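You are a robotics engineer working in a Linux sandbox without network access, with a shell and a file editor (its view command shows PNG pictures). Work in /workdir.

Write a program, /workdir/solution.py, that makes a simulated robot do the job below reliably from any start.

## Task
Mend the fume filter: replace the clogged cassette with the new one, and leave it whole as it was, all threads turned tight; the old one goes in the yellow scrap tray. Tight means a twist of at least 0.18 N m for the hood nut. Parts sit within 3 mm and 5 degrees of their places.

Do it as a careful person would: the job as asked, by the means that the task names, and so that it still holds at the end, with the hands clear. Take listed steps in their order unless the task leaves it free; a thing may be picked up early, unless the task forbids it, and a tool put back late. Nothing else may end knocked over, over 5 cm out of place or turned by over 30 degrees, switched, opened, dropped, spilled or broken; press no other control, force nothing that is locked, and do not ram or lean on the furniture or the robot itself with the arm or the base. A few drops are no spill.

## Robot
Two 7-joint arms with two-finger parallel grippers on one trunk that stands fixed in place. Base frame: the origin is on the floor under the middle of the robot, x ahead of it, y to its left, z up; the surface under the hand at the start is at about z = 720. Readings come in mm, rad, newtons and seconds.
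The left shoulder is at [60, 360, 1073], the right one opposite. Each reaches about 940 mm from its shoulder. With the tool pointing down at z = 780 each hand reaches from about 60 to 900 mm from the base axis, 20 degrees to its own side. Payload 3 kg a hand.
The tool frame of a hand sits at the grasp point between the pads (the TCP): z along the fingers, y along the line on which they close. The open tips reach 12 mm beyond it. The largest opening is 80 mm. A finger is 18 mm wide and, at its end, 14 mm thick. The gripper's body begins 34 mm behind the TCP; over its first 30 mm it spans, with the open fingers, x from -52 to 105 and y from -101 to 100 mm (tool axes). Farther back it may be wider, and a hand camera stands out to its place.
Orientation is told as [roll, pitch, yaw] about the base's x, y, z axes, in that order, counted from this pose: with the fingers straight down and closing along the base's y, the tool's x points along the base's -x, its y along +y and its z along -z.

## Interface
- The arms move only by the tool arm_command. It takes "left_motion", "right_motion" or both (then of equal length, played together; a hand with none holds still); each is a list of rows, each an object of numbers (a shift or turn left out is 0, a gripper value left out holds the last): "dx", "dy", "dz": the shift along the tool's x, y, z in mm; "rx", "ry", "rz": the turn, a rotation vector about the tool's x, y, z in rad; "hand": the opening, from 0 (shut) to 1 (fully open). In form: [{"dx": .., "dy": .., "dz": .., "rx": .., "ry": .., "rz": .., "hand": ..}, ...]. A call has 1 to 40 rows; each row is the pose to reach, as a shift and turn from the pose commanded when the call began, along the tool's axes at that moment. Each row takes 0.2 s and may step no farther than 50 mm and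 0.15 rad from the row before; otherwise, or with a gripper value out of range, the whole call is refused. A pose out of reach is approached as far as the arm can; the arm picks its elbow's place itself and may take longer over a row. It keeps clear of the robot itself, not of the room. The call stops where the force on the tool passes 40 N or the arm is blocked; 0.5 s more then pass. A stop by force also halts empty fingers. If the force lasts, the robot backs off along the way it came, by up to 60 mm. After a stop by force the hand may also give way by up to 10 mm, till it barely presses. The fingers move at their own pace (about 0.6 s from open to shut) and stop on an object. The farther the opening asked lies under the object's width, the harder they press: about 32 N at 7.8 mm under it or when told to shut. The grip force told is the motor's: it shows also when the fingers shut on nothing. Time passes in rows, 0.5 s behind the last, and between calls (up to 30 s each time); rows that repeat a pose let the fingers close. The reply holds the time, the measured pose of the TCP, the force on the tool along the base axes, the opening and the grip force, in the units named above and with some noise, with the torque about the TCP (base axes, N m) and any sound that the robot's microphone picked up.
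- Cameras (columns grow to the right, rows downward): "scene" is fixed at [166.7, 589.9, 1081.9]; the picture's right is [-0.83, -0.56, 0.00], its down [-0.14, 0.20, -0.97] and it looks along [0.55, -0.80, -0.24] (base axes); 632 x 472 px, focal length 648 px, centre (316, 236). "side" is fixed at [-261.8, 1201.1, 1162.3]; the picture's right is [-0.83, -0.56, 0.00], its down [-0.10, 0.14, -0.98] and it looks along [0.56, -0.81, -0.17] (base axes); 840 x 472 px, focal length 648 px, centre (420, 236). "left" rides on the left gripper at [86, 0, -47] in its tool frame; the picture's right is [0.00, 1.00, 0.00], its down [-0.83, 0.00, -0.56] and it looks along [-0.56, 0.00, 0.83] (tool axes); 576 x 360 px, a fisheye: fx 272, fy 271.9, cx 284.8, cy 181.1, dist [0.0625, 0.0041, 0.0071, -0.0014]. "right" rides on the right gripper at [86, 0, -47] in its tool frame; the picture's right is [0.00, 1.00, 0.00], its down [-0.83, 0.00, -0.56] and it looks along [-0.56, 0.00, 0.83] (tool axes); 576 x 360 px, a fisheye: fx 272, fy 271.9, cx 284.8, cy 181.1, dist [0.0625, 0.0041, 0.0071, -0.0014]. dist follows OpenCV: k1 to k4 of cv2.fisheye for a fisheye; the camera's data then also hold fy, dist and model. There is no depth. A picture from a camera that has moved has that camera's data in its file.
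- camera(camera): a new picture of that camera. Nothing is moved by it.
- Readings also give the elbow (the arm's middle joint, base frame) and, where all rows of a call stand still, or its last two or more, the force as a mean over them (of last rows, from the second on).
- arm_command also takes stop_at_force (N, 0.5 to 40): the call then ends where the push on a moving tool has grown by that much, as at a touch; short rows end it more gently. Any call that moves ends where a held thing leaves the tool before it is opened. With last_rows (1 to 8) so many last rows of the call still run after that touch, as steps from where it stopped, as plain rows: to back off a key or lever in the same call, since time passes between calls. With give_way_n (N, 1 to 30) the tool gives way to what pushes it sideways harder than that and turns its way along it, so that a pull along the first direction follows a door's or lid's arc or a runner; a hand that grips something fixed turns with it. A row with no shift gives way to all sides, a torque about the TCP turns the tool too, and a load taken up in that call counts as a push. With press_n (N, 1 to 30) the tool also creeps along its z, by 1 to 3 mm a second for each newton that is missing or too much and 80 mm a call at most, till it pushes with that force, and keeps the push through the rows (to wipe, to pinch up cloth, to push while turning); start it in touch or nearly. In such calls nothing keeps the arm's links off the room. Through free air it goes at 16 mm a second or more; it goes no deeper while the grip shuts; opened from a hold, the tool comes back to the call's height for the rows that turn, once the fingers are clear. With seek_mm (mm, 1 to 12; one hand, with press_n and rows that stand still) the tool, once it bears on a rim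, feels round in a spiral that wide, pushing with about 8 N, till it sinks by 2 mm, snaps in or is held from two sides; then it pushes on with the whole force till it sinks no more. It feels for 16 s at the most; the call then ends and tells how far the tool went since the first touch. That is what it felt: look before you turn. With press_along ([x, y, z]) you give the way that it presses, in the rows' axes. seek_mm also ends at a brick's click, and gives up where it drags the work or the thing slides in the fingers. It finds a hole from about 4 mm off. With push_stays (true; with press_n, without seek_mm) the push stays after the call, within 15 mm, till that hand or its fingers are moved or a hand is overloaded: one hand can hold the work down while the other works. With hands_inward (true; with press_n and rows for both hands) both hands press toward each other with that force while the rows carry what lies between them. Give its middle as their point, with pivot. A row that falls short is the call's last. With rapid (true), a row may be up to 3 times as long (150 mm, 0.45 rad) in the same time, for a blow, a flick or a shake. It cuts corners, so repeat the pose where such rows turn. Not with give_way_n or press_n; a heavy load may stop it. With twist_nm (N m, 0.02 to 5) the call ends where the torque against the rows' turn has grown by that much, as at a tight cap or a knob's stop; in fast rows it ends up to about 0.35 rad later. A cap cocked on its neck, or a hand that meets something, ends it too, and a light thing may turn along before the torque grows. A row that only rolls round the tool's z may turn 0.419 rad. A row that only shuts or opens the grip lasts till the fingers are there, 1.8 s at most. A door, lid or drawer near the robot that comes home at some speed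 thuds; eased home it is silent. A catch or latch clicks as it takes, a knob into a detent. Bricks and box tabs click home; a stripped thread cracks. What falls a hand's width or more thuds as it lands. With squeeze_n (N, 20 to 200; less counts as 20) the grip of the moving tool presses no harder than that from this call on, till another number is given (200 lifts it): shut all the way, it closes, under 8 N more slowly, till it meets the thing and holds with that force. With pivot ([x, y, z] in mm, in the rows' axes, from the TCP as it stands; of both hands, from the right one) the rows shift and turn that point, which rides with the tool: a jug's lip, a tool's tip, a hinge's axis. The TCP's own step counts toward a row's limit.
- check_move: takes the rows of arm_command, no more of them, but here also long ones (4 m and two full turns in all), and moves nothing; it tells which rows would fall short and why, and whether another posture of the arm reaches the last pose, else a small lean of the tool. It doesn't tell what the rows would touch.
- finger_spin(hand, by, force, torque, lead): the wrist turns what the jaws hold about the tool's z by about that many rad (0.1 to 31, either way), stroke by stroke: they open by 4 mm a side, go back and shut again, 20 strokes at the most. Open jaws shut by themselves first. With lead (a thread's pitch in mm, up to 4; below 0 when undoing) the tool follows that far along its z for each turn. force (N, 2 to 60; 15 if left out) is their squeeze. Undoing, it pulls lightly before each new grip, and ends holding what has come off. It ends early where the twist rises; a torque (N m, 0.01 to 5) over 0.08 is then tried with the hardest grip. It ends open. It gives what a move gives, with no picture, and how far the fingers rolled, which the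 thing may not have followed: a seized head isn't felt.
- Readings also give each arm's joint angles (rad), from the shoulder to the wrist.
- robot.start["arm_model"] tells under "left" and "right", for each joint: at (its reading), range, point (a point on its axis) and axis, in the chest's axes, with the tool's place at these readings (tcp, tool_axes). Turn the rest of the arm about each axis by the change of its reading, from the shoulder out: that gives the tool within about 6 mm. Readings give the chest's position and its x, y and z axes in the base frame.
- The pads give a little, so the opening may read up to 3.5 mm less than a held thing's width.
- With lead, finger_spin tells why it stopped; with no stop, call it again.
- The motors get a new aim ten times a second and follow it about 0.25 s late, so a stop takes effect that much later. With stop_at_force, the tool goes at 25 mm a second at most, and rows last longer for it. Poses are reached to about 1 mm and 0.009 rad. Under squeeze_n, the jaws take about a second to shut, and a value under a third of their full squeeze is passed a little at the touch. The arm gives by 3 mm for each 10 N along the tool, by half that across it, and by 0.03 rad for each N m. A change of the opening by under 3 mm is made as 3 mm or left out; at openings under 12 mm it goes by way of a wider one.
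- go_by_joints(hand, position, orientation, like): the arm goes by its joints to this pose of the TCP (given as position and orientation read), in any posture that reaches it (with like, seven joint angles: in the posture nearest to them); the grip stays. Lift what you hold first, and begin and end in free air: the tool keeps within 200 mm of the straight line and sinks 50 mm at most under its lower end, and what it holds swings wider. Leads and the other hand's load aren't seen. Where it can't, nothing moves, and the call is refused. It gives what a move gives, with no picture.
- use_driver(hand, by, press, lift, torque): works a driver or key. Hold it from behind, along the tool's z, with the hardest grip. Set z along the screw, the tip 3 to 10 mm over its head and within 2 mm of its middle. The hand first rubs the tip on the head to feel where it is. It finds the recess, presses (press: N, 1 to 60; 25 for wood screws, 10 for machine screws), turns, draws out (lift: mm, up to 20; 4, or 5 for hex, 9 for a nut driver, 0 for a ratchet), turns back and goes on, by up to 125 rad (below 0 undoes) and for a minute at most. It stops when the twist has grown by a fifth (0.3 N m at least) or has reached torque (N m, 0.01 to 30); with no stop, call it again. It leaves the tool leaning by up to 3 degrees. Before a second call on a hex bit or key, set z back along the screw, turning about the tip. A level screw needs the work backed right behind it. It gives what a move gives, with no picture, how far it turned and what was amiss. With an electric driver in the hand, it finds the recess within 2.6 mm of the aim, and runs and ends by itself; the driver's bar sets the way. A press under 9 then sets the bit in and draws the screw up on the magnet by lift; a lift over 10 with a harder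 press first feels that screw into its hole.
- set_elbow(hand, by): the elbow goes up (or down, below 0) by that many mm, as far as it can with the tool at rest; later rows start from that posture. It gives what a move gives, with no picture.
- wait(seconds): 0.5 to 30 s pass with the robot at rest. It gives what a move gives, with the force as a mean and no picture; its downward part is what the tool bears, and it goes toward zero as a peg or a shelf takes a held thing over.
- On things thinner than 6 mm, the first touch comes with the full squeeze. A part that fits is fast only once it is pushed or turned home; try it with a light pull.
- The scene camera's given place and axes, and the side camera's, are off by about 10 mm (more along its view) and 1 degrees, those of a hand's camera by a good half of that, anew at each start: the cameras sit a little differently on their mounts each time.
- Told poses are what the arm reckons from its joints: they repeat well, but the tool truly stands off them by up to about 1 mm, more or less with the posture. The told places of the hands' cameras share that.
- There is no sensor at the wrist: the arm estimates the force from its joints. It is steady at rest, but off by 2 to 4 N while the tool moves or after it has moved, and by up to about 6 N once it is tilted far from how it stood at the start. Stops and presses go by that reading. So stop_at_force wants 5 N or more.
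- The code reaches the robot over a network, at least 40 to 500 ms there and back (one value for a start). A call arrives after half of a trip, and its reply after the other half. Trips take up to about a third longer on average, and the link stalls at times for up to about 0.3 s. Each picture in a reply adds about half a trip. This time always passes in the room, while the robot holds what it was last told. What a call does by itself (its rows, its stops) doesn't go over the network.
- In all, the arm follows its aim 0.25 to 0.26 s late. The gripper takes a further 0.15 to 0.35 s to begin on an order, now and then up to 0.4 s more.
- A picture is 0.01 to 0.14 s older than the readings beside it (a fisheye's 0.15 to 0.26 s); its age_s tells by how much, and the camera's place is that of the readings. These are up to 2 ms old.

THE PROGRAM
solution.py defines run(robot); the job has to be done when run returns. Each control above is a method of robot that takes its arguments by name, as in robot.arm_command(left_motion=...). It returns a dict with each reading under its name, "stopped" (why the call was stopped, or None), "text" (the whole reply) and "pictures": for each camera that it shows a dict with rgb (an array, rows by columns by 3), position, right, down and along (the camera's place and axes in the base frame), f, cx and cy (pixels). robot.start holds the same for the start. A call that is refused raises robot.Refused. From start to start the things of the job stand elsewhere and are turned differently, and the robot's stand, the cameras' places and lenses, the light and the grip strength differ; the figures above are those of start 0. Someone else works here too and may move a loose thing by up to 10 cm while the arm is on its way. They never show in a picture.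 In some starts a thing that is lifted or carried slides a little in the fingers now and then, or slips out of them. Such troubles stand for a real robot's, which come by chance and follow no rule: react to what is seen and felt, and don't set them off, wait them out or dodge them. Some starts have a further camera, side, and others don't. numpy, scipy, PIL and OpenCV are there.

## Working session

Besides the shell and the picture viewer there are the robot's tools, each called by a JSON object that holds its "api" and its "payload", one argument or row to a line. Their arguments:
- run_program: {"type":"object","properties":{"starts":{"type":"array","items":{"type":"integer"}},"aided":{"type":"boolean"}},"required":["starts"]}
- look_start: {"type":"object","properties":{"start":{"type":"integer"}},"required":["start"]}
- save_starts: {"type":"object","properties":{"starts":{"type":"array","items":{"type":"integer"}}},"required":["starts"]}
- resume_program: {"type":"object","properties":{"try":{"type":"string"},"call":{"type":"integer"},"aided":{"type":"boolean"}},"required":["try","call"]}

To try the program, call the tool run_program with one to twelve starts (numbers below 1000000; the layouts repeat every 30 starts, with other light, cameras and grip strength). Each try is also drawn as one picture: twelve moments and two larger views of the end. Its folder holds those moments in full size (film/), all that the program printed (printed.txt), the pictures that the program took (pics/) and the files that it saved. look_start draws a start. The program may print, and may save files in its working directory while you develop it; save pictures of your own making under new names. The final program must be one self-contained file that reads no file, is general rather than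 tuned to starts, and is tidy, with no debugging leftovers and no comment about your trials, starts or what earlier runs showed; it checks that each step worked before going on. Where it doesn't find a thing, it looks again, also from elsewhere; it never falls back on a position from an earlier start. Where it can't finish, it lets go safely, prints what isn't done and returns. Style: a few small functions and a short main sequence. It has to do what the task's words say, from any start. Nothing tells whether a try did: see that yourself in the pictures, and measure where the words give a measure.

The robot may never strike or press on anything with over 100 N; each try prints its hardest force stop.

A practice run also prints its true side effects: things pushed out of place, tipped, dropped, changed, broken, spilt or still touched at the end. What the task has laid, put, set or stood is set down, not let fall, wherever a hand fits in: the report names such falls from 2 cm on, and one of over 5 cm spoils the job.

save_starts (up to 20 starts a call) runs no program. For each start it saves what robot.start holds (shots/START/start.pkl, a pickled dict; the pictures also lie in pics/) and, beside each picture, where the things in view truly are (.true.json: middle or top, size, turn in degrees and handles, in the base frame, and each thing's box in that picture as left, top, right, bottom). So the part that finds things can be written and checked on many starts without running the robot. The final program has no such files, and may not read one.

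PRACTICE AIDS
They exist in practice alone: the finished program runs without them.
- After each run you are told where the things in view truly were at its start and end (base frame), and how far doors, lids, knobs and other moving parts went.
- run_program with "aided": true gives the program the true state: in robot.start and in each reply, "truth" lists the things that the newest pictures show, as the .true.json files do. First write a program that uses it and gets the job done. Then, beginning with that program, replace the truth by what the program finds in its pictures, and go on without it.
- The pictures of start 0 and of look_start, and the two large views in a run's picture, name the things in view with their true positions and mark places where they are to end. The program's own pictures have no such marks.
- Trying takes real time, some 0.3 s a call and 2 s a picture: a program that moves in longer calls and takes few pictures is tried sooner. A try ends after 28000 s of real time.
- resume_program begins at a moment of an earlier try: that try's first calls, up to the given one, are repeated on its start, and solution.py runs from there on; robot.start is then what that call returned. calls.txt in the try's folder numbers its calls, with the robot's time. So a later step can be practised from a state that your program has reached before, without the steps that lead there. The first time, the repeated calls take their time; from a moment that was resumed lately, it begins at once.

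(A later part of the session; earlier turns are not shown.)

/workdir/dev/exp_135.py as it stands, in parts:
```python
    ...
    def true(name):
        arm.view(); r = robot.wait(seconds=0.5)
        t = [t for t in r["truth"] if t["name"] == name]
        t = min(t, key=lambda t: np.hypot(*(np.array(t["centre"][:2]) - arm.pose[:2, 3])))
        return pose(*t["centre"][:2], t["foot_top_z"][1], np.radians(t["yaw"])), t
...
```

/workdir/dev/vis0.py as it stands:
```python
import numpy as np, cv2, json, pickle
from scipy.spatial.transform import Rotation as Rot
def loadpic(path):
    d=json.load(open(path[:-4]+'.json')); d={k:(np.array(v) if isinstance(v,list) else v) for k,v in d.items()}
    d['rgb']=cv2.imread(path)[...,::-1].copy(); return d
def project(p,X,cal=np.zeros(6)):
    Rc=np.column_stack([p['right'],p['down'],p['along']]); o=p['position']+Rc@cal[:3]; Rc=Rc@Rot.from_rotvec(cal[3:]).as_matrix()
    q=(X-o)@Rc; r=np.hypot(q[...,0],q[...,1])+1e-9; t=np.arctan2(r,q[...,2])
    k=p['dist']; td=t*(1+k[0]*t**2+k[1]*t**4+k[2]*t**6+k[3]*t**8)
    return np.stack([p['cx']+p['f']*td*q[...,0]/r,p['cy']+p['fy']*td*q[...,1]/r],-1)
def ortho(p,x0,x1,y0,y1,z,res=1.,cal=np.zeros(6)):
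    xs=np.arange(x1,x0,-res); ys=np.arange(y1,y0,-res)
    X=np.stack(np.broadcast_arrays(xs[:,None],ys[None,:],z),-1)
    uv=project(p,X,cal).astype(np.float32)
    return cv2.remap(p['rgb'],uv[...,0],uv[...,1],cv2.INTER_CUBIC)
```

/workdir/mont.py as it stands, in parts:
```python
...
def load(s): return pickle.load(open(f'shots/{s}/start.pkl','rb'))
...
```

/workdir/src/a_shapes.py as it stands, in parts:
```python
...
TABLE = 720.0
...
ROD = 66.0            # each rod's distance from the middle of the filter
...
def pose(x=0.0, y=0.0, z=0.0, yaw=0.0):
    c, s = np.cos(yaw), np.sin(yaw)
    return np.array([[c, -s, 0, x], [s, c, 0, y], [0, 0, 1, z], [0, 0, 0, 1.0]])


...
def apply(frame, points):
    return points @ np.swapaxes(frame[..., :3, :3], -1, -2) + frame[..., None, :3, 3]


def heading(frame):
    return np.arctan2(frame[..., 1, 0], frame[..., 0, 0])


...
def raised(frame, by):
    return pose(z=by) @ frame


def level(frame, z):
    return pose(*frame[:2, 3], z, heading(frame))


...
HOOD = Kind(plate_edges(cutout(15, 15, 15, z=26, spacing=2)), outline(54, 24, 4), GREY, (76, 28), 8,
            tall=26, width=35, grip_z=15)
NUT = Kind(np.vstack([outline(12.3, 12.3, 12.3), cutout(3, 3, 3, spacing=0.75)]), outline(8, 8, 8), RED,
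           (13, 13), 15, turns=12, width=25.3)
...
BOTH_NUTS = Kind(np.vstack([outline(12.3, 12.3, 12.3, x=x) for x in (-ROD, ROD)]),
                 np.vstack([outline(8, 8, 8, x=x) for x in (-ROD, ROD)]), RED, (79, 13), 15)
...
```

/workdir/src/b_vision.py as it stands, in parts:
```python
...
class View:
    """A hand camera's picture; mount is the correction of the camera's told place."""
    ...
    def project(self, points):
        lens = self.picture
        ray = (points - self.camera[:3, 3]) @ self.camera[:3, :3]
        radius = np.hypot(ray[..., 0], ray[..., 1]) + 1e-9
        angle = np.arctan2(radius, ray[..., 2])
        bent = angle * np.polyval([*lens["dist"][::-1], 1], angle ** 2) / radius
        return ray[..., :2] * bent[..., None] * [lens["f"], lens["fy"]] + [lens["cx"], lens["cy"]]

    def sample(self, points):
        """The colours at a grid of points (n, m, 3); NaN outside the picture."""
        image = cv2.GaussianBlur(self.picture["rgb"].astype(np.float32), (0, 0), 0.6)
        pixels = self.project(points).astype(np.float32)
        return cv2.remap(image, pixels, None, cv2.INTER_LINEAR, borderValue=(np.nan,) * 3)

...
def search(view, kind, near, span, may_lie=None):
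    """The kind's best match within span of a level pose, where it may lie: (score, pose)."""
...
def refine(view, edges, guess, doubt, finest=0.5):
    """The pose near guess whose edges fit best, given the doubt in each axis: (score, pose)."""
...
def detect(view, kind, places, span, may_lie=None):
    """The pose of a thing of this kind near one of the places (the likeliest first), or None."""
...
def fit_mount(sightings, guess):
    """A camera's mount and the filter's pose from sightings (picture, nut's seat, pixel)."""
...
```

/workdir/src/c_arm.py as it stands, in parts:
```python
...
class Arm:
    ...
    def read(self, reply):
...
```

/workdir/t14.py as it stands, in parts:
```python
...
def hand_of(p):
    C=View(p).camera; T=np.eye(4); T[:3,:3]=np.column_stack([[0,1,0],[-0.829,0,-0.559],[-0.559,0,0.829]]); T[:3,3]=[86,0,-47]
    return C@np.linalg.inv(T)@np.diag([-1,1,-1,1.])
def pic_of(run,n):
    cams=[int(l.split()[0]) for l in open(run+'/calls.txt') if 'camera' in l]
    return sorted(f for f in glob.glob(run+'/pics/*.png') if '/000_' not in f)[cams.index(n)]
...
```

View /tmp/a.png

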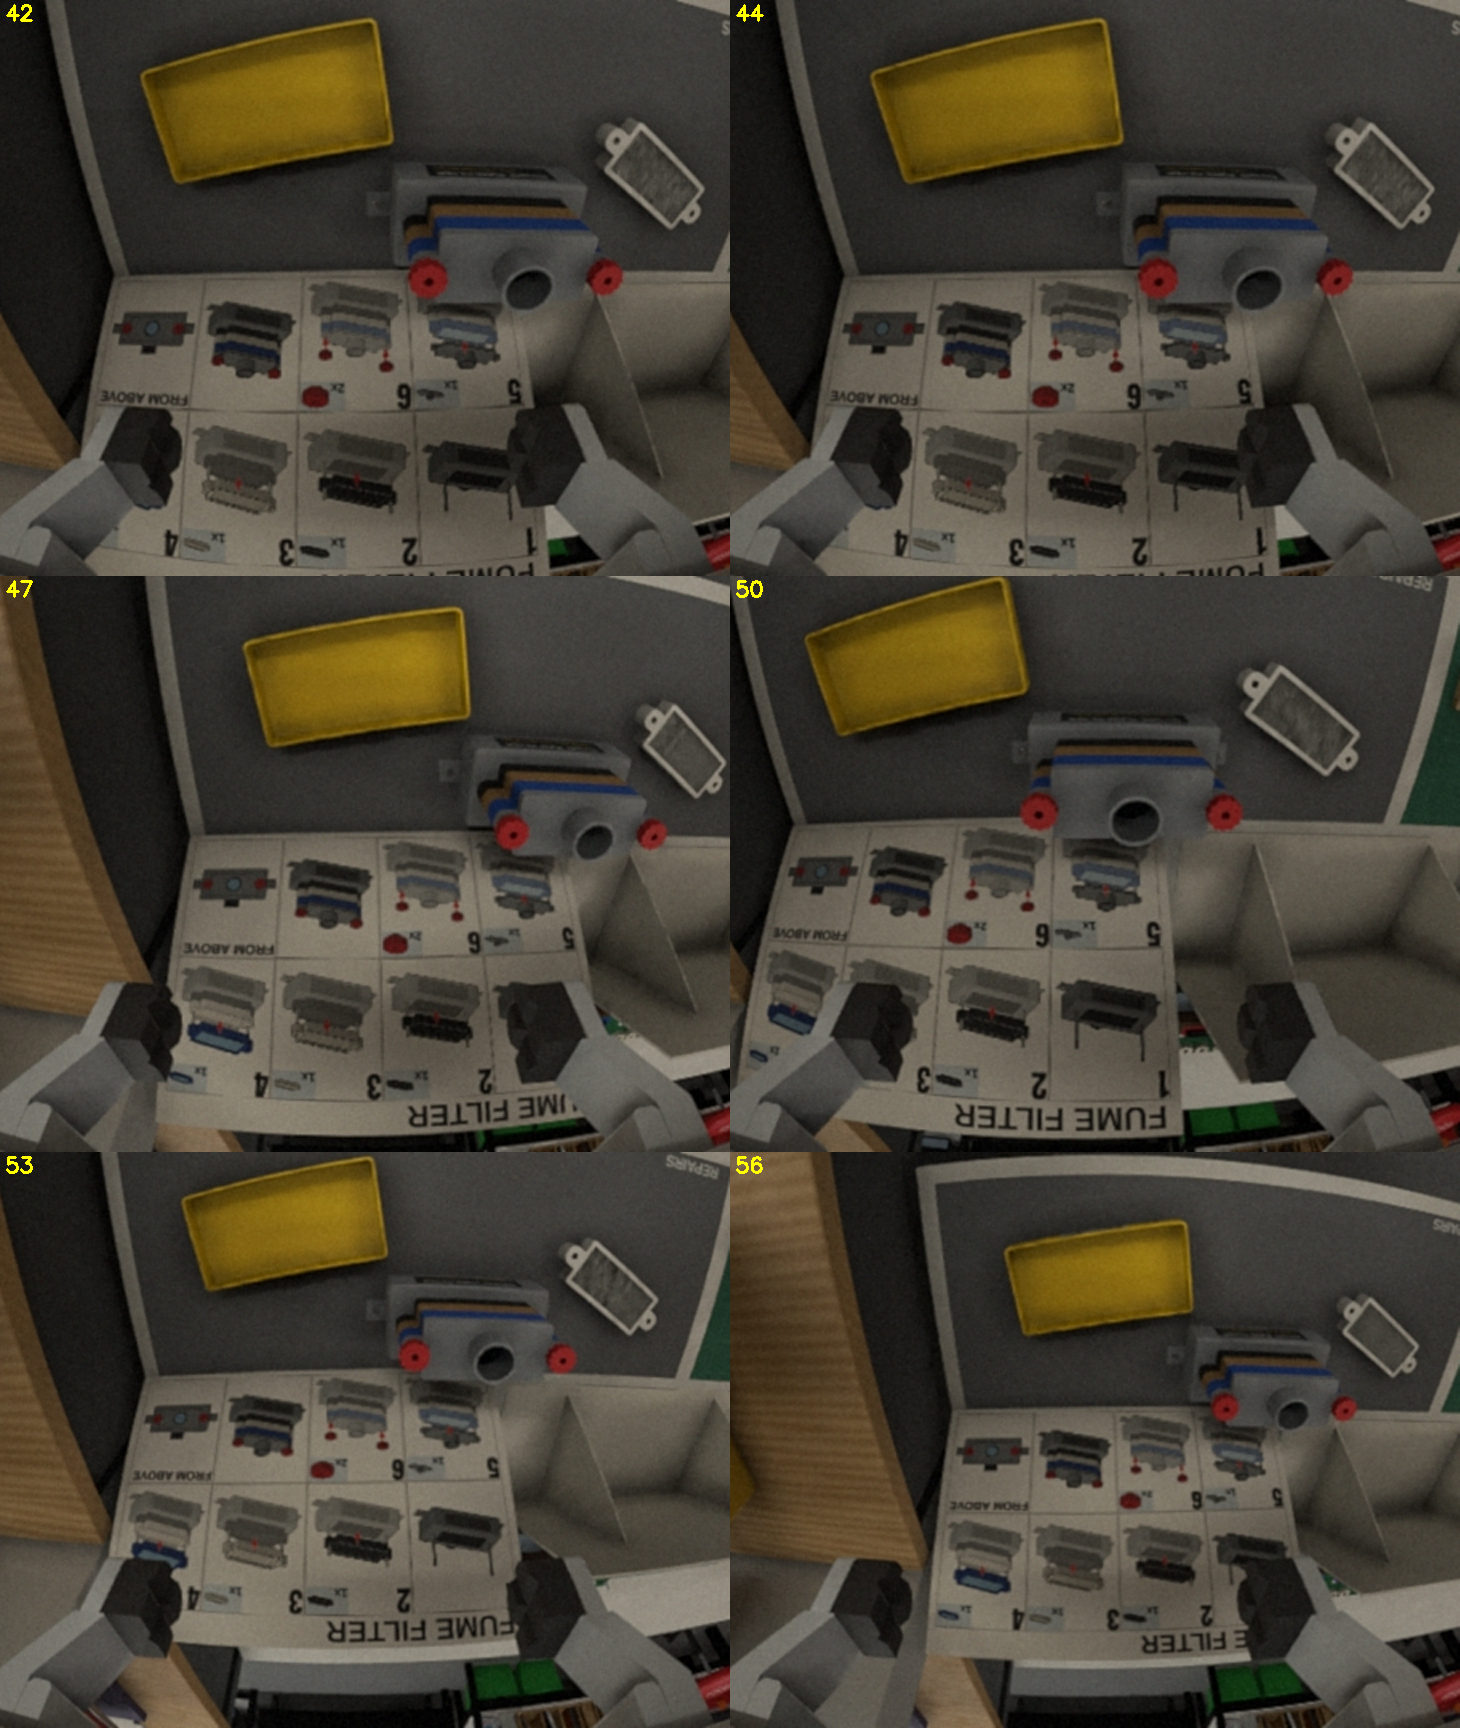

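```bash
cd /workdir && cat > t30.py <<'EOF'
exec(open('t14.py').read().split("def holds")[0])
run=sys.argv[1]
p=loadpic(pic_of(run,2)); v=View(p)
guess=pose(700,0,TABLE,np.pi/2)
sc,F=search(v,BOTH_NUTS,raised(guess,133),450); print(sc,F[:3,3],np.degrees(heading(F)))
F=detect(v,BOTH_NUTS,[raised(guess,133)],450); print(F[:3,3],np.degrees(heading(F)))
im=p['rgb'].copy()
for q in v.project(apply(F,BOTH_NUTS.edges[:,:3])): cv2.circle(im,tuple(np.int32(q)),0,(0,255,0),-1)
cv2.imwrite('/tmp/a.png',cv2.resize(im,None,fx=2.5,fy=2.5,interpolation=cv2.INTER_CUBIC)[...,::-1])
fil=level(F,TABLE)
for calls in ([6,9,12,15,18,21],[27,30,33,36,39,42]):
    S=[]
    for c in calls:
        v=View(loadpic(pic_of(run,c)))
        for x in (ROD,-ROD):
            seat=pose(x,0,133); f=detect(v,NUT,[fil@seat],45)
            print(c,x,None if f is None else np.round(f[:3,3],1), round(search(v,NUT,fil@seat,45)[0],2))
            if f is not None: S.append((v.picture,seat,v.project(f[:3,3])))
    m,f=fit_mount(S,fil); print(len(S),m,f[:3,3],np.degrees(heading(f)))
EOF
python3 t30.py runs/030_start209
```

```text
0.4214391 [817.  53. 853.] 138.00000000000003
[818.49315026  53.48501707 853.        ] 137.8647928214669
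6 66.0 [768.7 100.  853. ] 0.77
6 -66.0 None 0.04
9 66.0 [771.8  97.4 853. ] 0.86
9 -66.0 [874.   14.1 853. ] 0.56
12 66.0 [776.5  98.2 853. ] 0.76
12 -66.0 None 0.11
15 66.0 [779.  102.2 853. ] 0.47
15 -66.0 [892.    6.1 853. ] 0.34
18 66.0 [777.2 107.3 853. ] 0.78
18 -66.0 None 0.01
21 66.0 [772.8  97.8 853. ] 0.85
21 -66.0 [883.5  17.1 853. ] 0.47
9 [ 5.41207741e+00  1.54319121e+00 -1.37257713e-01  2.63963567e-03
 -1.40914881e-04  4.37796552e-03] [824.83445798  61.07533378 720.        ] 140.32804780394363
27 66.0 [771.4  93.2 853. ] 0.81
27 -66.0 [876.6   6.3 853. ] 0.4
30 66.0 [765.8  97.6 853. ] 0.86
30 -66.0 [864.1  20.5 853. ] 0.36
33 66.0 [765.1 104.7 853. ] 0.82
33 -66.0 None 0.28
36 66.0 [769.1 109.7 853. ] 0.88
36 -66.0 None 0.21
39 66.0 [777.6 110.6 853. ] 0.63
39 -66.0 None 0.11
42 66.0 [764.7  97.5 853. ] 0.87
42 -66.0 [874.2  17.2 853. ] 0.42
9 [ 4.37104209e+00  5.17266248e+00  1.30126555e+00 -7.38380838e-03
  2.19379033e-03  6.93195082e-04] [824.5808276   61.17626508 720.        ] 140.60077991457794
```

View /tmp/a.png

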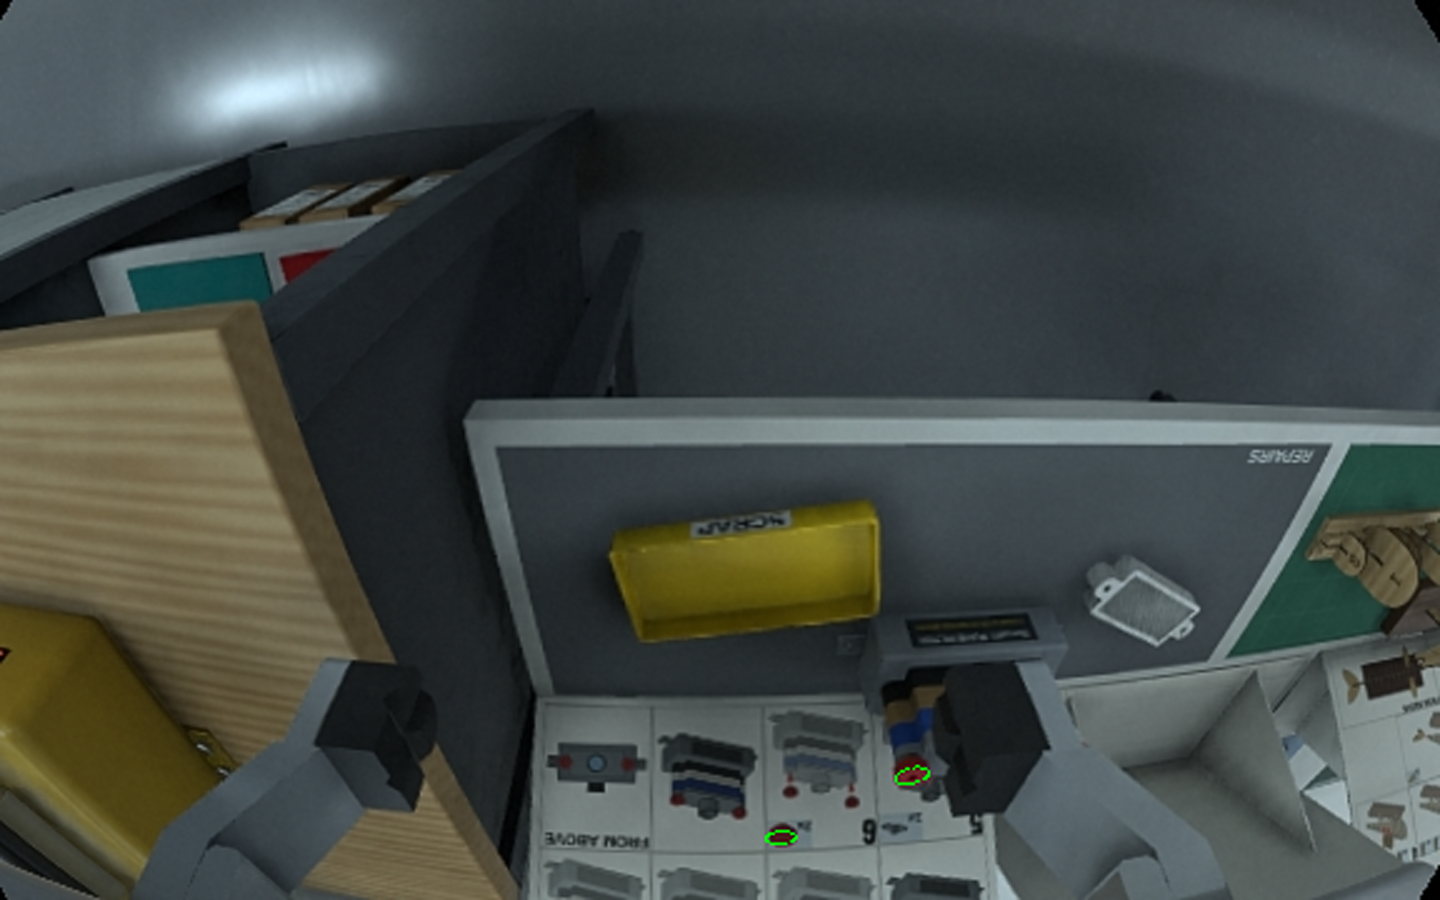

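```bash
cd /workdir && ls shots | tr '\n' ' ' && echo && ls runs | tr '\n' ' ' | cut -c1-3000 && echo && nproc && cat dev/hooks.py && ls shots/0 shots/0/pics && python3 -c "
import json;print(json.dumps(json.load(open('shots/0/pics/000_right.true.json')))[:600])"
```

```text
0 1 10 11 12 13 14 15 16 17 18 19 2 20 21 22 23 24 25 26 27 28 29 3 4 5 6 7 8 9 
003_start1 004_start1 005_start1 006_start1 007_start1 008_start1 009_start1 010_start1 011_start0 011_start21 011_start3 011_start7 012_start0 012_start21 012_start3 012_start6 013_start0 013_start3 014_start10 014_start2 014_start4 014_start5 014_start7 014_start9 015_start10 015_start13 015_start2 015_start21 015_start26 015_start4 015_start5 015_start7 016_start0 016_start17 016_start20 016_start26 016_start6 016_start8 017_start41 017_start50 017_start56 018_start44 018_start52 018_start58 019_start44 020_start42 020_start45 020_start46 020_start48 020_start49 020_start51 020_start53 020_start54 020_start55 020_start57 020_start59 020_start82 021_start131 021_start132 021_start134 021_start135 021_start136 021_start138 021_start139 021_start142 021_start143 021_start144 021_start145 021_start147 022_start131 023_start131 024_start131 025_start131 026_start134 027_start135 028_start128 028_start131 028_start135 028_start136 029_start128 029_start150 029_start154 029_start157 029_start160 029_start163 030_start200 030_start201 030_start202 030_start203 030_start204 030_start205 030_start206 030_start207 030_start208 030_start209 030_start210 030_start211 

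2


# ================= development hooks =================
_log = open("log.txt", "w")
_state = {"t": 0.0, "truth": [], "calls": 0, "text": "", "reply": {}, "goal": np.eye(4)}
def _p(*a):
    print("%6.1f #%d" % (_state["t"], _state["calls"]), *a, file=_log, flush=True)
def _f(v, n=1):
    return "[" + " ".join(("%." + str(n) + "f") % x for x in v) + "]"
def _pose(P):
    e = np.degrees(Rotation.from_matrix(P[:3, :3]).as_euler("xyz"))
    return _f(P[:3, 3]) + _f(e)
def _true(thing):
    name = {"scrap tray": "yellow scrap tray"}.get(thing.name, thing.name)
    c = [t for t in _state["truth"] if t.get("name") == name and "centre" in t]
    if not c:
        return "no truth"
    mid = thing.pose @ [0, 0, (thing.kind.tall - thing.kind.thick) / 2, 1]
    t = min(c, key=lambda t: np.linalg.norm(np.array(t["centre"]) - mid[:3]))
    return "est-true %s dyaw %.1f tilt %s" % (_f(mid[:3] - t["centre"]), (np.degrees(heading(thing.pose)) - t.get("yaw", 0) + 90) % 180 - 90, t.get("tilt"))
class _Robot:
    def __init__(self, r):
        self._r = r; self.start = r.start; self.Refused = r.Refused
    def __getattr__(self, name):
        f = getattr(self._r, name)
        def call(**k):
            _state["calls"] += 1
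            try:
                r = f(**k)
            except self._r.Refused as e:
                _p("REFUSED", name, e); raise
            _state["t"] = r.get("time_s", _state["t"]); _state["truth"] = r.get("truth", _state["truth"]); _state["text"] = r.get("text", ""); _state["reply"] = r if "left_position" in r else _state["reply"]
            if r.get("stopped") and name == "arm_command" and "stop_at_force" not in k and "seek_mm" not in k:
                _p("STOP", r["stopped"])
            if "thud" in r.get("text", "") or "crack" in r.get("text", ""):
                _p("SOUND", [l for l in r["text"].splitlines() if "thud" in l or "crack" in l])
            if _state["t"] > 2300 and not _state.get("late"):
                _state["late"] = 1; raise Stuck("dev time limit")
            return r
        return call
def _wrap(owner, name, after=None, before=None):
    f = getattr(owner, name) if owner else globals()[name]
    def g(*a, **k):
        if before: before(*a, **k)
        try:
            r = f(*a, **k)
        except (Mishap, Stuck) as e:
            if not getattr(e, "_seen", 0): _p("!!", type(e).__name__, e, "in", name)
            e._seen = 1; raise
        if after: after(r, *a, **k)
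        return r
    g.__name__ = name
    setattr(owner, name, g) if owner else globals().__setitem__(name, g)
def _ft(arm):
    r = _state["reply"]; return "F" + _f(r[arm.side + "_wrist_force"]) + " M" + _f(r[arm.side + "_moment"], 2) + " w %.1f" % arm.width
_wrap(None, "persist", before=lambda b, s, t: _p("=====", s.__name__, t.name))
_wrap(None, "recover", before=lambda b, t: _p("--- recover", t.name))
_wrap(None, "carry", before=lambda b, t, w, put: _p("carry", w.arm.side, "grip", _pose(w.grip), "goal", _pose(w.goal), "ease %.1f" % w.ease, put.__name__))
_wrap(None, "search", after=lambda r, v, k, near, span, may_lie=None: span > 50 and (r[0] < 0.55) and _p("   search z %.0f span %.0f -> %.2f" % (near[2, 3], span, r[0])))
_wrap(None, "refine", after=lambda r, v, e, g, d, finest=0.5: d[2] > 0 and _p("   refine %.2f" % r[0], _f(step_between(g, r[1]) * [1, 1, 1, 57.3, 57.3, 57.3])))
_wrap(None, "fit_mount", after=lambda r, s, g: _p("mount", len(s), _f(r[0] * [1, 1, 1, 57.3, 57.3, 57.3], 2), "filter", _pose(r[1])))
_wrap(Bench, "locate", after=lambda r, b, arm, t, span=130: _p("  locate", t.name, _pose(t.pose), _true(t)))
_wrap(None, "take", after=lambda r, b, arm, t, g: _p("  taken", _ft(arm), _true(t)))
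_wrap(None, "hold_over", after=lambda r, arm, place: _p("  hold_over slide %.1f" % r, "hold", _pose(arm.hold), _true(arm.load)))
_wrap(Arm, "lower", after=lambda r, arm, goal, step=3: _p("  lower", r, "off", _f((arm.pose - goal)[:3, 3]), _ft(arm), _true(arm.load) if arm.load else ""))
_wrap(Arm, "seek", after=lambda r, arm, f, rad: _p("  seek", arm.stopped, _pose(arm.pose), _state["reply"].get("the %s tool went since the first touch" % arm.side), _ft(arm)))
def _yaws():
    return [(int(t["yaw"]), int(t["centre"][2])) for t in sorted([t for t in _state["truth"] if t.get("name") == "hood nut"], key=lambda t: -t["centre"][1])]
_wrap(Arm, "spin", after=lambda r, arm, by, **k: _p("  spin", by, "rolled", _state["reply"].get("fingers rolled"), _state["reply"].get("strokes"), r[:40], _pose(arm.pose), _yaws(), "CRACK" if "crack" in _state["text"] else ""))
_wrap(None, "check_seat", after=lambda r, arm, t, seat: _p("  seated", _true(t), _yaws()))
_wrap(Arm, "move", after=lambda r, arm, goal, step=35, **k: (("press_n" in k) or (goal[2, 3] > 860 and "stop_at_force" in k and step == 2)) and _p("  move", k, r, _pose(arm.pose), _ft(arm)))
_wrap(Bench, "way_out", after=lambda r, b, t: r and _p("  way_out", r.arm.side, _pose(r.grip), "goal", _pose(r.goal), "ease %.1f" % r.ease))
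for _n in ("approach", "draw_clear", "run_down", "straddle", "set_down", "put_in_tray", "meet_rods", "put_on_rods", "start_thread", "tighten", "unscrew", "bears"):
    _wrap(None, _n)
_wrap(Arm, "go", before=lambda arm, goal, step=35: _state.__setitem__("goal", goal), after=lambda r, arm, goal, step=35: np.linalg.norm((goal - arm.pose)[:3, 3]) > 2.5 and _p("  go short", _pose(goal), _pose(arm.pose)))
_run = run
def run(robot):
    try:
        _run(_Robot(robot))
    finally:
        _p("END last goal", _pose(_state["goal"]))
shots/0:
pics
start.pkl

shots/0/pics:
000_left.json
000_left.png
000_left.true.json
000_right.json
000_right.png
000_right.true.json
000_scene.json
000_scene.png
000_scene.true.json
000_side.json
000_side.png
000_side.true.json
{"time_s": 0.0, "things": [{"name": "carbon cassette", "centre": [725.0, -30.0, 780.0], "size": [151.0, 56.0, 20.0], "yaw": -90.0, "tilt": 0, "foot_top_z": [770.0, 790.0], "box": [388, 212, 464, 236]}, {"name": "new cassette", "centre": [634.0, 123.0, 730.0], "size": [151.0, 56.0, 20.0], "yaw": -175.0, "tilt": 0, "foot_top_z": [720.0, 740.0], "box": [476, 129, 524, 206]}, {"name": "fleece cassette", "centre": [725.0, -30.0, 820.0], "size": [151.0, 56.0, 20.0], "yaw": -90.0, "tilt": 0, "foot_top_z": [810.0, 830.0], "box": [394, 227, 479, 255]}, {"name": "inlet hood", "centre": [725.0, -30.0, 84
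```

```bash
cd /workdir && cat > t31.py <<'EOF'
exec(open('t14.py').read().split("def holds")[0])
import json
def truth(start):
    for cam in ('scene','side','right','left'):
        f='shots/%d/pics/000_%s.true.json'%(start%30,cam)
        if os.path.exists(f):
            for t in json.load(open(f))['things']:
                if t['name'] in('inlet hood','fleece cassette','carbon cassette'): return np.array(t['centre'][:2])
guess=pose(700,0,TABLE,np.pi/2)
def hood_score(v,F):
    return refine(v,HOOD.edges,raised(F,-15),[3,3,0,0,0,0.03])[0], search(v,HOOD,raised(F,-15),15)[0]
for run in sorted(glob.glob('runs/02[0189]*')+glob.glob('runs/030*')):
    start=int(run.split('start')[1]); T=truth(start)
    cams=[int(l.split()[0]) for l in open(run+'/calls.txt') if 'camera' in l]
    fs=sorted(f for f in glob.glob(run+'/pics/*.png') if '/000_' not in f)
    out=[]
    for i in (0,6):
        v=View(loadpic(fs[i])); sc,F=search(v,BOTH_NUTS,raised(guess,133),450)
        F=refine(v,BOTH_NUTS.edges,F,[2,2,0,0,0,.03])[1]
        out.append('%.2f off %4.0f yaw %4.0f hood %.2f %.2f |'%(sc,np.linalg.norm(F[:2,3]-T),np.degrees(heading(F)),*hood_score(v,F)))
    print(run,*out,flush=True)
EOF
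timeout 550 python3 t31.py
```

```text
runs/020_start42 0.70 off    6 yaw   90 hood 0.30 0.20 | 0.64 off    1 yaw   87 hood 0.29 0.28 |
runs/020_start45 0.60 off   18 yaw   89 hood 0.32 0.28 | 0.45 off    7 yaw   91 hood 0.35 0.29 |
runs/020_start46 0.58 off    4 yaw   89 hood 0.37 0.40 | 0.62 off    3 yaw   86 hood 0.30 0.25 |
runs/020_start48 0.46 off   19 yaw   89 hood 0.32 0.34 | 0.60 off    9 yaw   90 hood 0.35 0.32 |
runs/020_start49 0.56 off   22 yaw   86 hood 0.28 0.23 | 0.39 off    8 yaw   90 hood 0.32 0.28 |
runs/020_start51 0.59 off    7 yaw   90 hood 0.26 0.21 | 0.62 off    1 yaw   92 hood 0.27 0.23 |
runs/020_start53 0.46 off   15 yaw   88 hood 0.34 0.31 | 0.52 off    4 yaw   90 hood 0.33 0.29 |
runs/020_start54 0.59 off   11 yaw   88 hood 0.30 0.23 | 0.46 off    9 yaw   90 hood 0.32 0.28 |
runs/020_start55 0.56 off   10 yaw   90 hood 0.28 0.21 | 0.53 off    6 yaw   90 hood 0.34 0.29 |
runs/020_start57 0.62 off   12 yaw   90 hood 0.30 0.26 | 0.54 off    7 yaw   87 hood 0.29 0.25 |
runs/020_start59 0.51 off    9 yaw   89 hood 0.29 0.23 | 0.53 off  103 yaw  146 hood 0.18 0.19 |
runs/020_start82 0.57 off    6 yaw   90 hood 0.31 0.32 | 0.63 off    5 yaw   91 hood 0.32 0.29 |
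runs/021_start131 0.58 off   14 yaw   88 hood 0.33 0.30 | 0.59 off    8 yaw   91 hood 0.34 0.28 |
runs/021_start132 0.62 off    3 yaw   90 hood 0.30 0.24 | 0.58 off    2 yaw   90 hood 0.36 0.31 |
runs/021_start134 0.58 off    3 yaw   90 hood 0.36 0.35 | 0.59 off    6 yaw   87 hood 0.33 0.31 |
runs/021_start135 0.57 off   12 yaw   88 hood 0.32 0.31 | 0.52 off    3 yaw   91 hood 0.32 0.28 |
runs/021_start136 0.64 off   19 yaw   87 hood 0.34 0.31 | 0.62 off  105 yaw  150 hood 0.20 0.32 |
runs/021_start138 0.70 off    7 yaw   90 hood 0.30 0.25 | 0.50 off    2 yaw   90 hood 0.34 0.28 |
runs/021_start139 0.52 off    6 yaw   90 hood 0.37 0.37 | 0.72 off    6 yaw   90 hood 0.35 0.28 |
runs/021_start142 0.60 off    6 yaw   90 hood 0.31 0.28 | 0.56 off    8 yaw   91 hood 0.32 0.28 |
runs/021_start143 0.49 off    5 yaw   89 hood 0.25 0.19 | 0.64 off    7 yaw   91 hood 0.31 0.30 |
runs/021_start144 0.51 off   12 yaw   92 hood 0.23 0.21 | 0.61 off    1 yaw   86 hood 0.28 0.24 |
runs/021_start145 0.59 off    9 yaw   90 hood 0.29 0.29 | 0.67 off    5 yaw   88 hood 0.29 0.24 |
runs/021_start147 0.59 off    9 yaw   87 hood 0.32 0.30 | 0.50 off  113 yaw  149 hood 0.20 0.26 |
runs/028_start128 0.58 off   11 yaw   89 hood 0.30 0.28 | 0.42 off    2 yaw   90 hood 0.33 0.32 |
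runs/028_start131 0.58 off   14 yaw   88 hood 0.33 0.29 | 0.59 off    8 yaw   90 hood 0.35 0.29 |
runs/028_start135 0.57 off   12 yaw   88 hood 0.32 0.31 | 0.54 off    2 yaw   90 hood 0.33 0.29 |
runs/028_start136 0.64 off   19 yaw   87 hood 0.34 0.31 | 0.63 off  104 yaw  150 hood 0.20 0.31 |
runs/029_start128 0.58 off   11 yaw   89 hood 0.30 0.28 | 0.43 off    1 yaw   90 hood 0.33 0.29 |
runs/029_start150 0.59 off    6 yaw   91 hood 0.34 0.37 | 0.55 off    4 yaw   90 hood 0.37 0.30 |
runs/029_start154 0.64 off   11 yaw   90 hood 0.31 0.27 | 0.58 off    7 yaw   90 hood 0.35 0.29 |
runs/029_start157 0.52 off   11 yaw   91 hood 0.31 0.27 | 0.62 off    8 yaw   88 hood 0.32 0.31 |
runs/029_start160 0.60 off    5 yaw   91 hood 0.26 0.23 | 0.60 off    4 yaw   87 hood 0.31 0.29 |
runs/029_start163 0.27 off   27 yaw   84 hood 0.18 0.19 | 0.24 off    7 yaw   86 hood 0.31 0.32 |
runs/030_start200 0.36 off   24 yaw   87 hood 0.23 0.17 | 0.52 off    9 yaw   90 hood 0.37 0.38 |
runs/030_start201 0.61 off    9 yaw   91 hood 0.27 0.22 | 0.57 off    6 yaw   90 hood 0.31 0.24 |
runs/030_start202 0.58 off   12 yaw   90 hood 0.33 0.27 | 0.65 off   13 yaw   87 hood 0.31 0.30 |
runs/030_start203 0.54 off   10 yaw   91 hood 0.27 0.23 | 0.64 off    5 yaw   93 hood 0.27 0.24 |
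runs/030_start204 0.63 off    7 yaw   90 hood 0.30 0.25 | 0.63 off    8 yaw   90 hood 0.34 0.31 |
runs/030_start205 0.53 off   30 yaw   86 hood 0.32 0.29 | 0.56 off  112 yaw  150 hood 0.20 0.27 |
runs/030_start206 0.54 off    6 yaw   90 hood 0.28 0.22 | 0.64 off    4 yaw   90 hood 0.32 0.25 |
runs/030_start207 0.68 off    7 yaw   90 hood 0.31 0.28 | 0.73 off    5 yaw   90 hood 0.33 0.32 |
runs/030_start208 0.54 off   17 yaw   90 hood 0.29 0.24 | 0.65 off    5 yaw   87 hood 0.31 0.31 |
runs/030_start209 0.42 off  124 yaw  138 hood 0.16 0.17 | 0.73 off    8 yaw   90 hood 0.35 0.29 |
runs/030_start210 0.64 off    8 yaw   90 hood 0.29 0.24 | 0.63 off    7 yaw   90 hood 0.34 0.31 |
runs/030_start211 0.65 off   12 yaw   91 hood 0.29 0.26 | 0.58 off    3 yaw   90 hood 0.27 0.24 |
```

```bash
cd /workdir && cat > t32.py <<'EOF'
exec(open('t14.py').read().split("def holds")[0])
import json
def truth(start):
    for cam in ('scene','side','right','left'):
        f='shots/%d/pics/000_%s.true.json'%(start%30,cam)
        if os.path.exists(f):
            for t in json.load(open(f))['things']:
                if t['name'] in('inlet hood','fleece cassette','carbon cassette'): return np.array(t['centre'][:2])
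def pics(run):
    return sorted(f for f in glob.glob(run+'/pics/*.png') if '/000_' not in f)
def shares(v,pts):
    pixels = v.picture["rgb"].reshape(-1, 3).astype(float)
    plain = pixels[np.ptp(pixels, axis=1) <= 0.35 * pixels.max(1)]
    c=v.sample(pts[None])[0]/(np.median(plain,axis=0)+1)
    return np.round(np.nanmedian(c/c.sum(-1,keepdims=True),0),2), round(float(np.nanmedian(c.mean(-1))),2)
if __name__=='__main__':
  seen=set()
  for run in sorted(glob.glob('runs/02[0189]*')+glob.glob('runs/030*')):
    start=int(run.split('start')[1]); T=truth(start)
    if start in seen or start==209: continue
    seen.add(start)
    fs=pics(run); out=[]
    for side in ('right','left'):
        g=[f for f in fs if side in os.path.basename(f)]
        cand=[f for f in g[:9] if abs(hand_of(loadpic(f))[2,3]-1040)<8 and abs(hand_of(loadpic(f))[1,3]-T[1])<35 and abs(hand_of(loadpic(f))[0,3]-T[0]+120)<35]
        if not cand: continue
        v=View(loadpic(cand[0])); sc,F=search(v,BOTH_NUTS,pose(*T,853,np.pi/2),20)
        stripe=np.array([[x,28,-33] for x in range(-50,51,5)],float)
        out.append('%.2f red %s %s blue %s %s |'%(sc,*shares(v,apply(F,BOTH_NUTS.face[:,:3])),*shares(v,apply(F,stripe))))
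    print(run,*out,flush=True)
EOF
timeout 550 python3 t32.py; cat runs/029_start163/log.txt | head -12
```

```text
runs/020_start42 0.66 red [0.67 0.16 0.17] 0.83 blue [0.13 0.28 0.59] 0.67 | 0.61 red [0.65 0.17 0.18] 0.9 blue [0.17 0.28 0.56] 0.73 |
runs/020_start45 0.45 red [0.58 0.21 0.22] 0.95 blue [0.15 0.28 0.58] 0.64 | 0.59 red [0.64 0.17 0.19] 1.0 blue [0.14 0.27 0.58] 0.73 |
runs/020_start46 0.62 red [0.64 0.17 0.18] 0.93 blue [0.15 0.28 0.57] 0.7 | 0.63 red [0.62 0.19 0.19] 1.02 blue [0.14 0.27 0.58] 0.8 |
runs/020_start48 0.61 red [0.64 0.17 0.18] 0.83 blue [0.17 0.27 0.55] 0.52 | 0.63 red [0.66 0.17 0.17] 0.96 blue [0.14 0.27 0.58] 0.73 |
runs/020_start49 0.41 red [0.57 0.21 0.22] 1.0 blue [0.16 0.27 0.57] 0.66 | 0.62 red [0.62 0.18 0.19] 1.0 blue [0.17 0.28 0.56] 0.76 |
runs/020_start51 0.72 red [0.65 0.17 0.18] 0.92 blue [0.14 0.28 0.58] 0.78 |
runs/020_start53 0.52 red [0.61 0.19 0.2 ] 1.08 blue [0.14 0.27 0.59] 0.69 | 0.63 red [0.61 0.19 0.2 ] 1.19 blue [0.13 0.27 0.59] 0.77 |
runs/020_start54 0.46 red [0.59 0.2  0.2 ] 0.87 blue [0.15 0.27 0.58] 0.6 | 0.35 red [0.58 0.21 0.21] 0.93 blue [0.2  0.28 0.52] 0.72 |
runs/020_start55 0.52 red [0.62 0.19 0.2 ] 0.93 blue [0.14 0.27 0.59] 0.62 | 0.67 red [0.65 0.17 0.18] 0.91 blue [0.14 0.28 0.58] 0.69 |
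runs/020_start57 0.56 red [0.64 0.18 0.19] 0.98 blue [0.14 0.28 0.58] 0.58 | 0.58 red [0.64 0.18 0.19] 0.95 blue [0.16 0.28 0.56] 0.71 |
runs/020_start59 0.50 red [0.61 0.19 0.2 ] 1.02 blue [0.18 0.28 0.55] 0.75 |
runs/020_start82 0.63 red [0.61 0.19 0.2 ] 0.96 blue [0.14 0.28 0.58] 0.67 | 0.68 red [0.63 0.18 0.19] 1.0 blue [0.14 0.28 0.59] 0.76 |
runs/021_start131 0.59 red [0.62 0.18 0.2 ] 0.85 blue [0.14 0.27 0.59] 0.63 | 0.38 red [0.6  0.19 0.2 ] 0.92 blue [0.16 0.28 0.56] 0.74 |
runs/021_start132 0.58 red [0.64 0.18 0.18] 0.89 blue [0.19 0.28 0.54] 0.66 | 0.44 red [0.67 0.17 0.17] 0.71 blue [0.17 0.27 0.56] 0.71 |
runs/021_start134 0.59 red [0.64 0.18 0.18] 1.02 blue [0.16 0.28 0.57] 0.71 | 0.59 red [0.6 0.2 0.2] 1.06 blue [0.15 0.28 0.58] 0.72 |
runs/021_start135 0.52 red [0.59 0.2  0.21] 0.86 blue [0.15 0.27 0.58] 0.65 | 0.30 red [0.59 0.2  0.21] 0.96 blue [0.22 0.28 0.49] 0.74 |
runs/021_start136 0.33 red [0.64 0.18 0.18] 0.86 blue [0.16 0.28 0.56] 0.71 | 0.63 red [0.63 0.18 0.19] 0.98 blue [0.14 0.28 0.58] 0.81 |
runs/021_start138 0.48 red [0.61 0.19 0.2 ] 0.97 blue [0.14 0.28 0.58] 0.54 | 0.47 red [0.58 0.21 0.21] 1.14 blue [0.15 0.28 0.57] 0.72 |
runs/021_start139 0.72 red [0.64 0.18 0.19] 0.92 blue [0.13 0.27 0.59] 0.63 | 0.70 red [0.64 0.18 0.18] 0.98 blue [0.14 0.27 0.59] 0.73 |
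runs/021_start142 0.57 red [0.62 0.19 0.19] 0.98 blue [0.16 0.27 0.57] 0.67 | 0.68 red [0.65 0.17 0.18] 0.95 blue [0.17 0.28 0.55] 0.78 |
runs/021_start143 0.65 red [0.61 0.19 0.2 ] 0.95 blue [0.15 0.27 0.58] 0.7 | 0.69 red [0.62 0.19 0.19] 1.01 blue [0.14 0.28 0.59] 0.75 |
runs/021_start144 0.63 red [0.64 0.18 0.18] 0.85 blue [0.16 0.28 0.57] 0.63 | 0.69 red [0.63 0.18 0.19] 0.91 blue [0.14 0.27 0.58] 0.74 |
runs/021_start145 0.67 red [0.65 0.17 0.18] 0.73 blue [0.18 0.28 0.55] 0.67 | 0.72 red [0.64 0.17 0.19] 0.87 blue [0.14 0.28 0.58] 0.75 |
runs/021_start147 0.37 red [0.57 0.21 0.21] 0.92 blue [0.18 0.28 0.55] 0.58 | 0.60 red [0.61 0.19 0.2 ] 0.99 blue [0.15 0.28 0.58] 0.72 |
runs/028_start128 0.41 red [0.56 0.21 0.22] 0.89 blue [0.14 0.28 0.58] 0.56 | 0.51 red [0.59 0.2  0.21] 0.98 blue [0.14 0.28 0.58] 0.68 |
runs/029_start150 0.56 red [0.61 0.19 0.2 ] 0.86 blue [0.14 0.27 0.58] 0.53 | 0.44 red [0.59 0.2  0.21] 0.9 blue [0.19 0.28 0.52] 0.69 |
runs/029_start154 0.57 red [0.62 0.19 0.19] 0.84 blue [0.25 0.29 0.46] 0.64 | 0.55 red [0.64 0.17 0.19] 0.81 blue [0.22 0.28 0.5 ] 0.71 |
runs/029_start157 0.61 red [0.63 0.18 0.19] 0.9 blue [0.15 0.28 0.57] 0.68 | 0.62 red [0.63 0.18 0.19] 1.0 blue [0.15 0.28 0.58] 0.75 |
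runs/029_start160 0.61 red [0.63 0.18 0.19] 0.91 blue [0.21 0.28 0.51] 0.71 | 0.65 red [0.64 0.17 0.19] 0.99 blue [0.15 0.28 0.58] 0.75 |
runs/029_start163 0.29 red [0.63 0.18 0.19] 0.76 blue [0.29 0.29 0.42] 0.52 | 0.64 red [0.61 0.19 0.2 ] 0.91 blue [0.13 0.28 0.59] 0.67 |
runs/030_start200 0.52 red [0.62 0.18 0.19] 0.85 blue [0.21 0.28 0.51] 0.59 | 0.54 red [0.63 0.18 0.19] 0.95 blue [0.21 0.28 0.51] 0.7 |
runs/030_start201 0.62 red [0.61 0.19 0.2 ] 0.97 blue [0.13 0.27 0.59] 0.71 |
runs/030_start202 0.65 red [0.65 0.17 0.18] 0.85 blue [0.15 0.28 0.58] 0.65 | 0.49 red [0.63 0.18 0.19] 0.92 blue [0.16 0.28 0.56] 0.74 |
runs/030_start203 0.64 red [0.66 0.17 0.17] 0.8 blue [0.2  0.28 0.52] 0.76 | 0.67 red [0.64 0.18 0.18] 0.97 blue [0.15 0.28 0.57] 0.77 |
runs/030_start204 0.63 red [0.66 0.17 0.18] 0.79 blue [0.14 0.27 0.59] 0.52 | 0.63 red [0.65 0.17 0.18] 0.87 blue [0.15 0.27 0.58] 0.69 |
runs/030_start205 0.33 red [0.58 0.21 0.22] 0.9 blue [0.14 0.27 0.58] 0.62 | 0.60 red [0.65 0.17 0.18] 0.94 blue [0.15 0.27 0.57] 0.72 |
runs/030_start206 0.63 red [0.62 0.18 0.2 ] 0.96 blue [0.14 0.27 0.58] 0.71 |
runs/030_start207 0.72 red [0.64 0.17 0.19] 0.79 blue [0.14 0.27 0.59] 0.62 | 0.67 red [0.65 0.17 0.18] 0.88 blue [0.14 0.27 0.58] 0.78 |
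runs/030_start208 0.65 red [0.65 0.17 0.18] 0.85 blue [0.15 0.28 0.57] 0.56 | 0.69 red [0.65 0.17 0.18] 0.92 blue [0.15 0.28 0.57] 0.71 |
runs/030_start210 0.65 red [0.62 0.18 0.19] 0.83 blue [0.14 0.27 0.58] 0.57 | 0.61 red [0.62 0.18 0.19] 0.89 blue [0.14 0.28 0.58] 0.72 |
runs/030_start211 0.58 red [0.65 0.17 0.18] 0.73 blue [0.17 0.28 0.55] 0.64 | 0.39 red [0.62 0.19 0.19] 0.95 blue [0.23 0.29 0.48] 0.76 |
   1.1 #2    search z 853 span 450 -> 0.27
   9.6 #6    search z 853 span 450 -> 0.34
  37.7 #24 mount 12 [-3.48 1.47 -15.86 -0.10 0.45 0.05] filter [725.6 -29.6 720.0][0.0 0.0 90.0]
  39.5 #26   locate scrap tray [603.4 -215.2 745.0][0.0 0.0 85.0] est-true [0.4 1.8 0.5] dyaw 0.0 tilt 0
  49.9 #28   go short [707.8 -45.8 920.0][0.0 0.0 45.0] [707.3 -44.9 917.5][0.4 0.0 45.0]
  73.7 #45 mount 12 [2.61 4.76 -3.11 0.09 0.32 0.03] filter [726.0 -29.6 720.0][0.0 0.0 90.0]
  75.4 #47    search z 810 span 450 -> 0.18
  75.4 #47    search z 866 span 450 -> 0.19
  75.4 #47   locate new cassette [621.9 137.1 740.0][0.0 0.0 24.4] est-true [0.9 1.1 0.0] dyaw 0.4 tilt 0
  75.4 #47 ===== park hood nut
  75.4 #47 carry left grip [0.0 0.0 0.0][0.0 0.0 -150.0] goal [730.7 170.4 735.0][0.0 0.0 150.0] ease 10.0 set_down
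  88.4 #51    search z 735 span 130 -> 0.23
```

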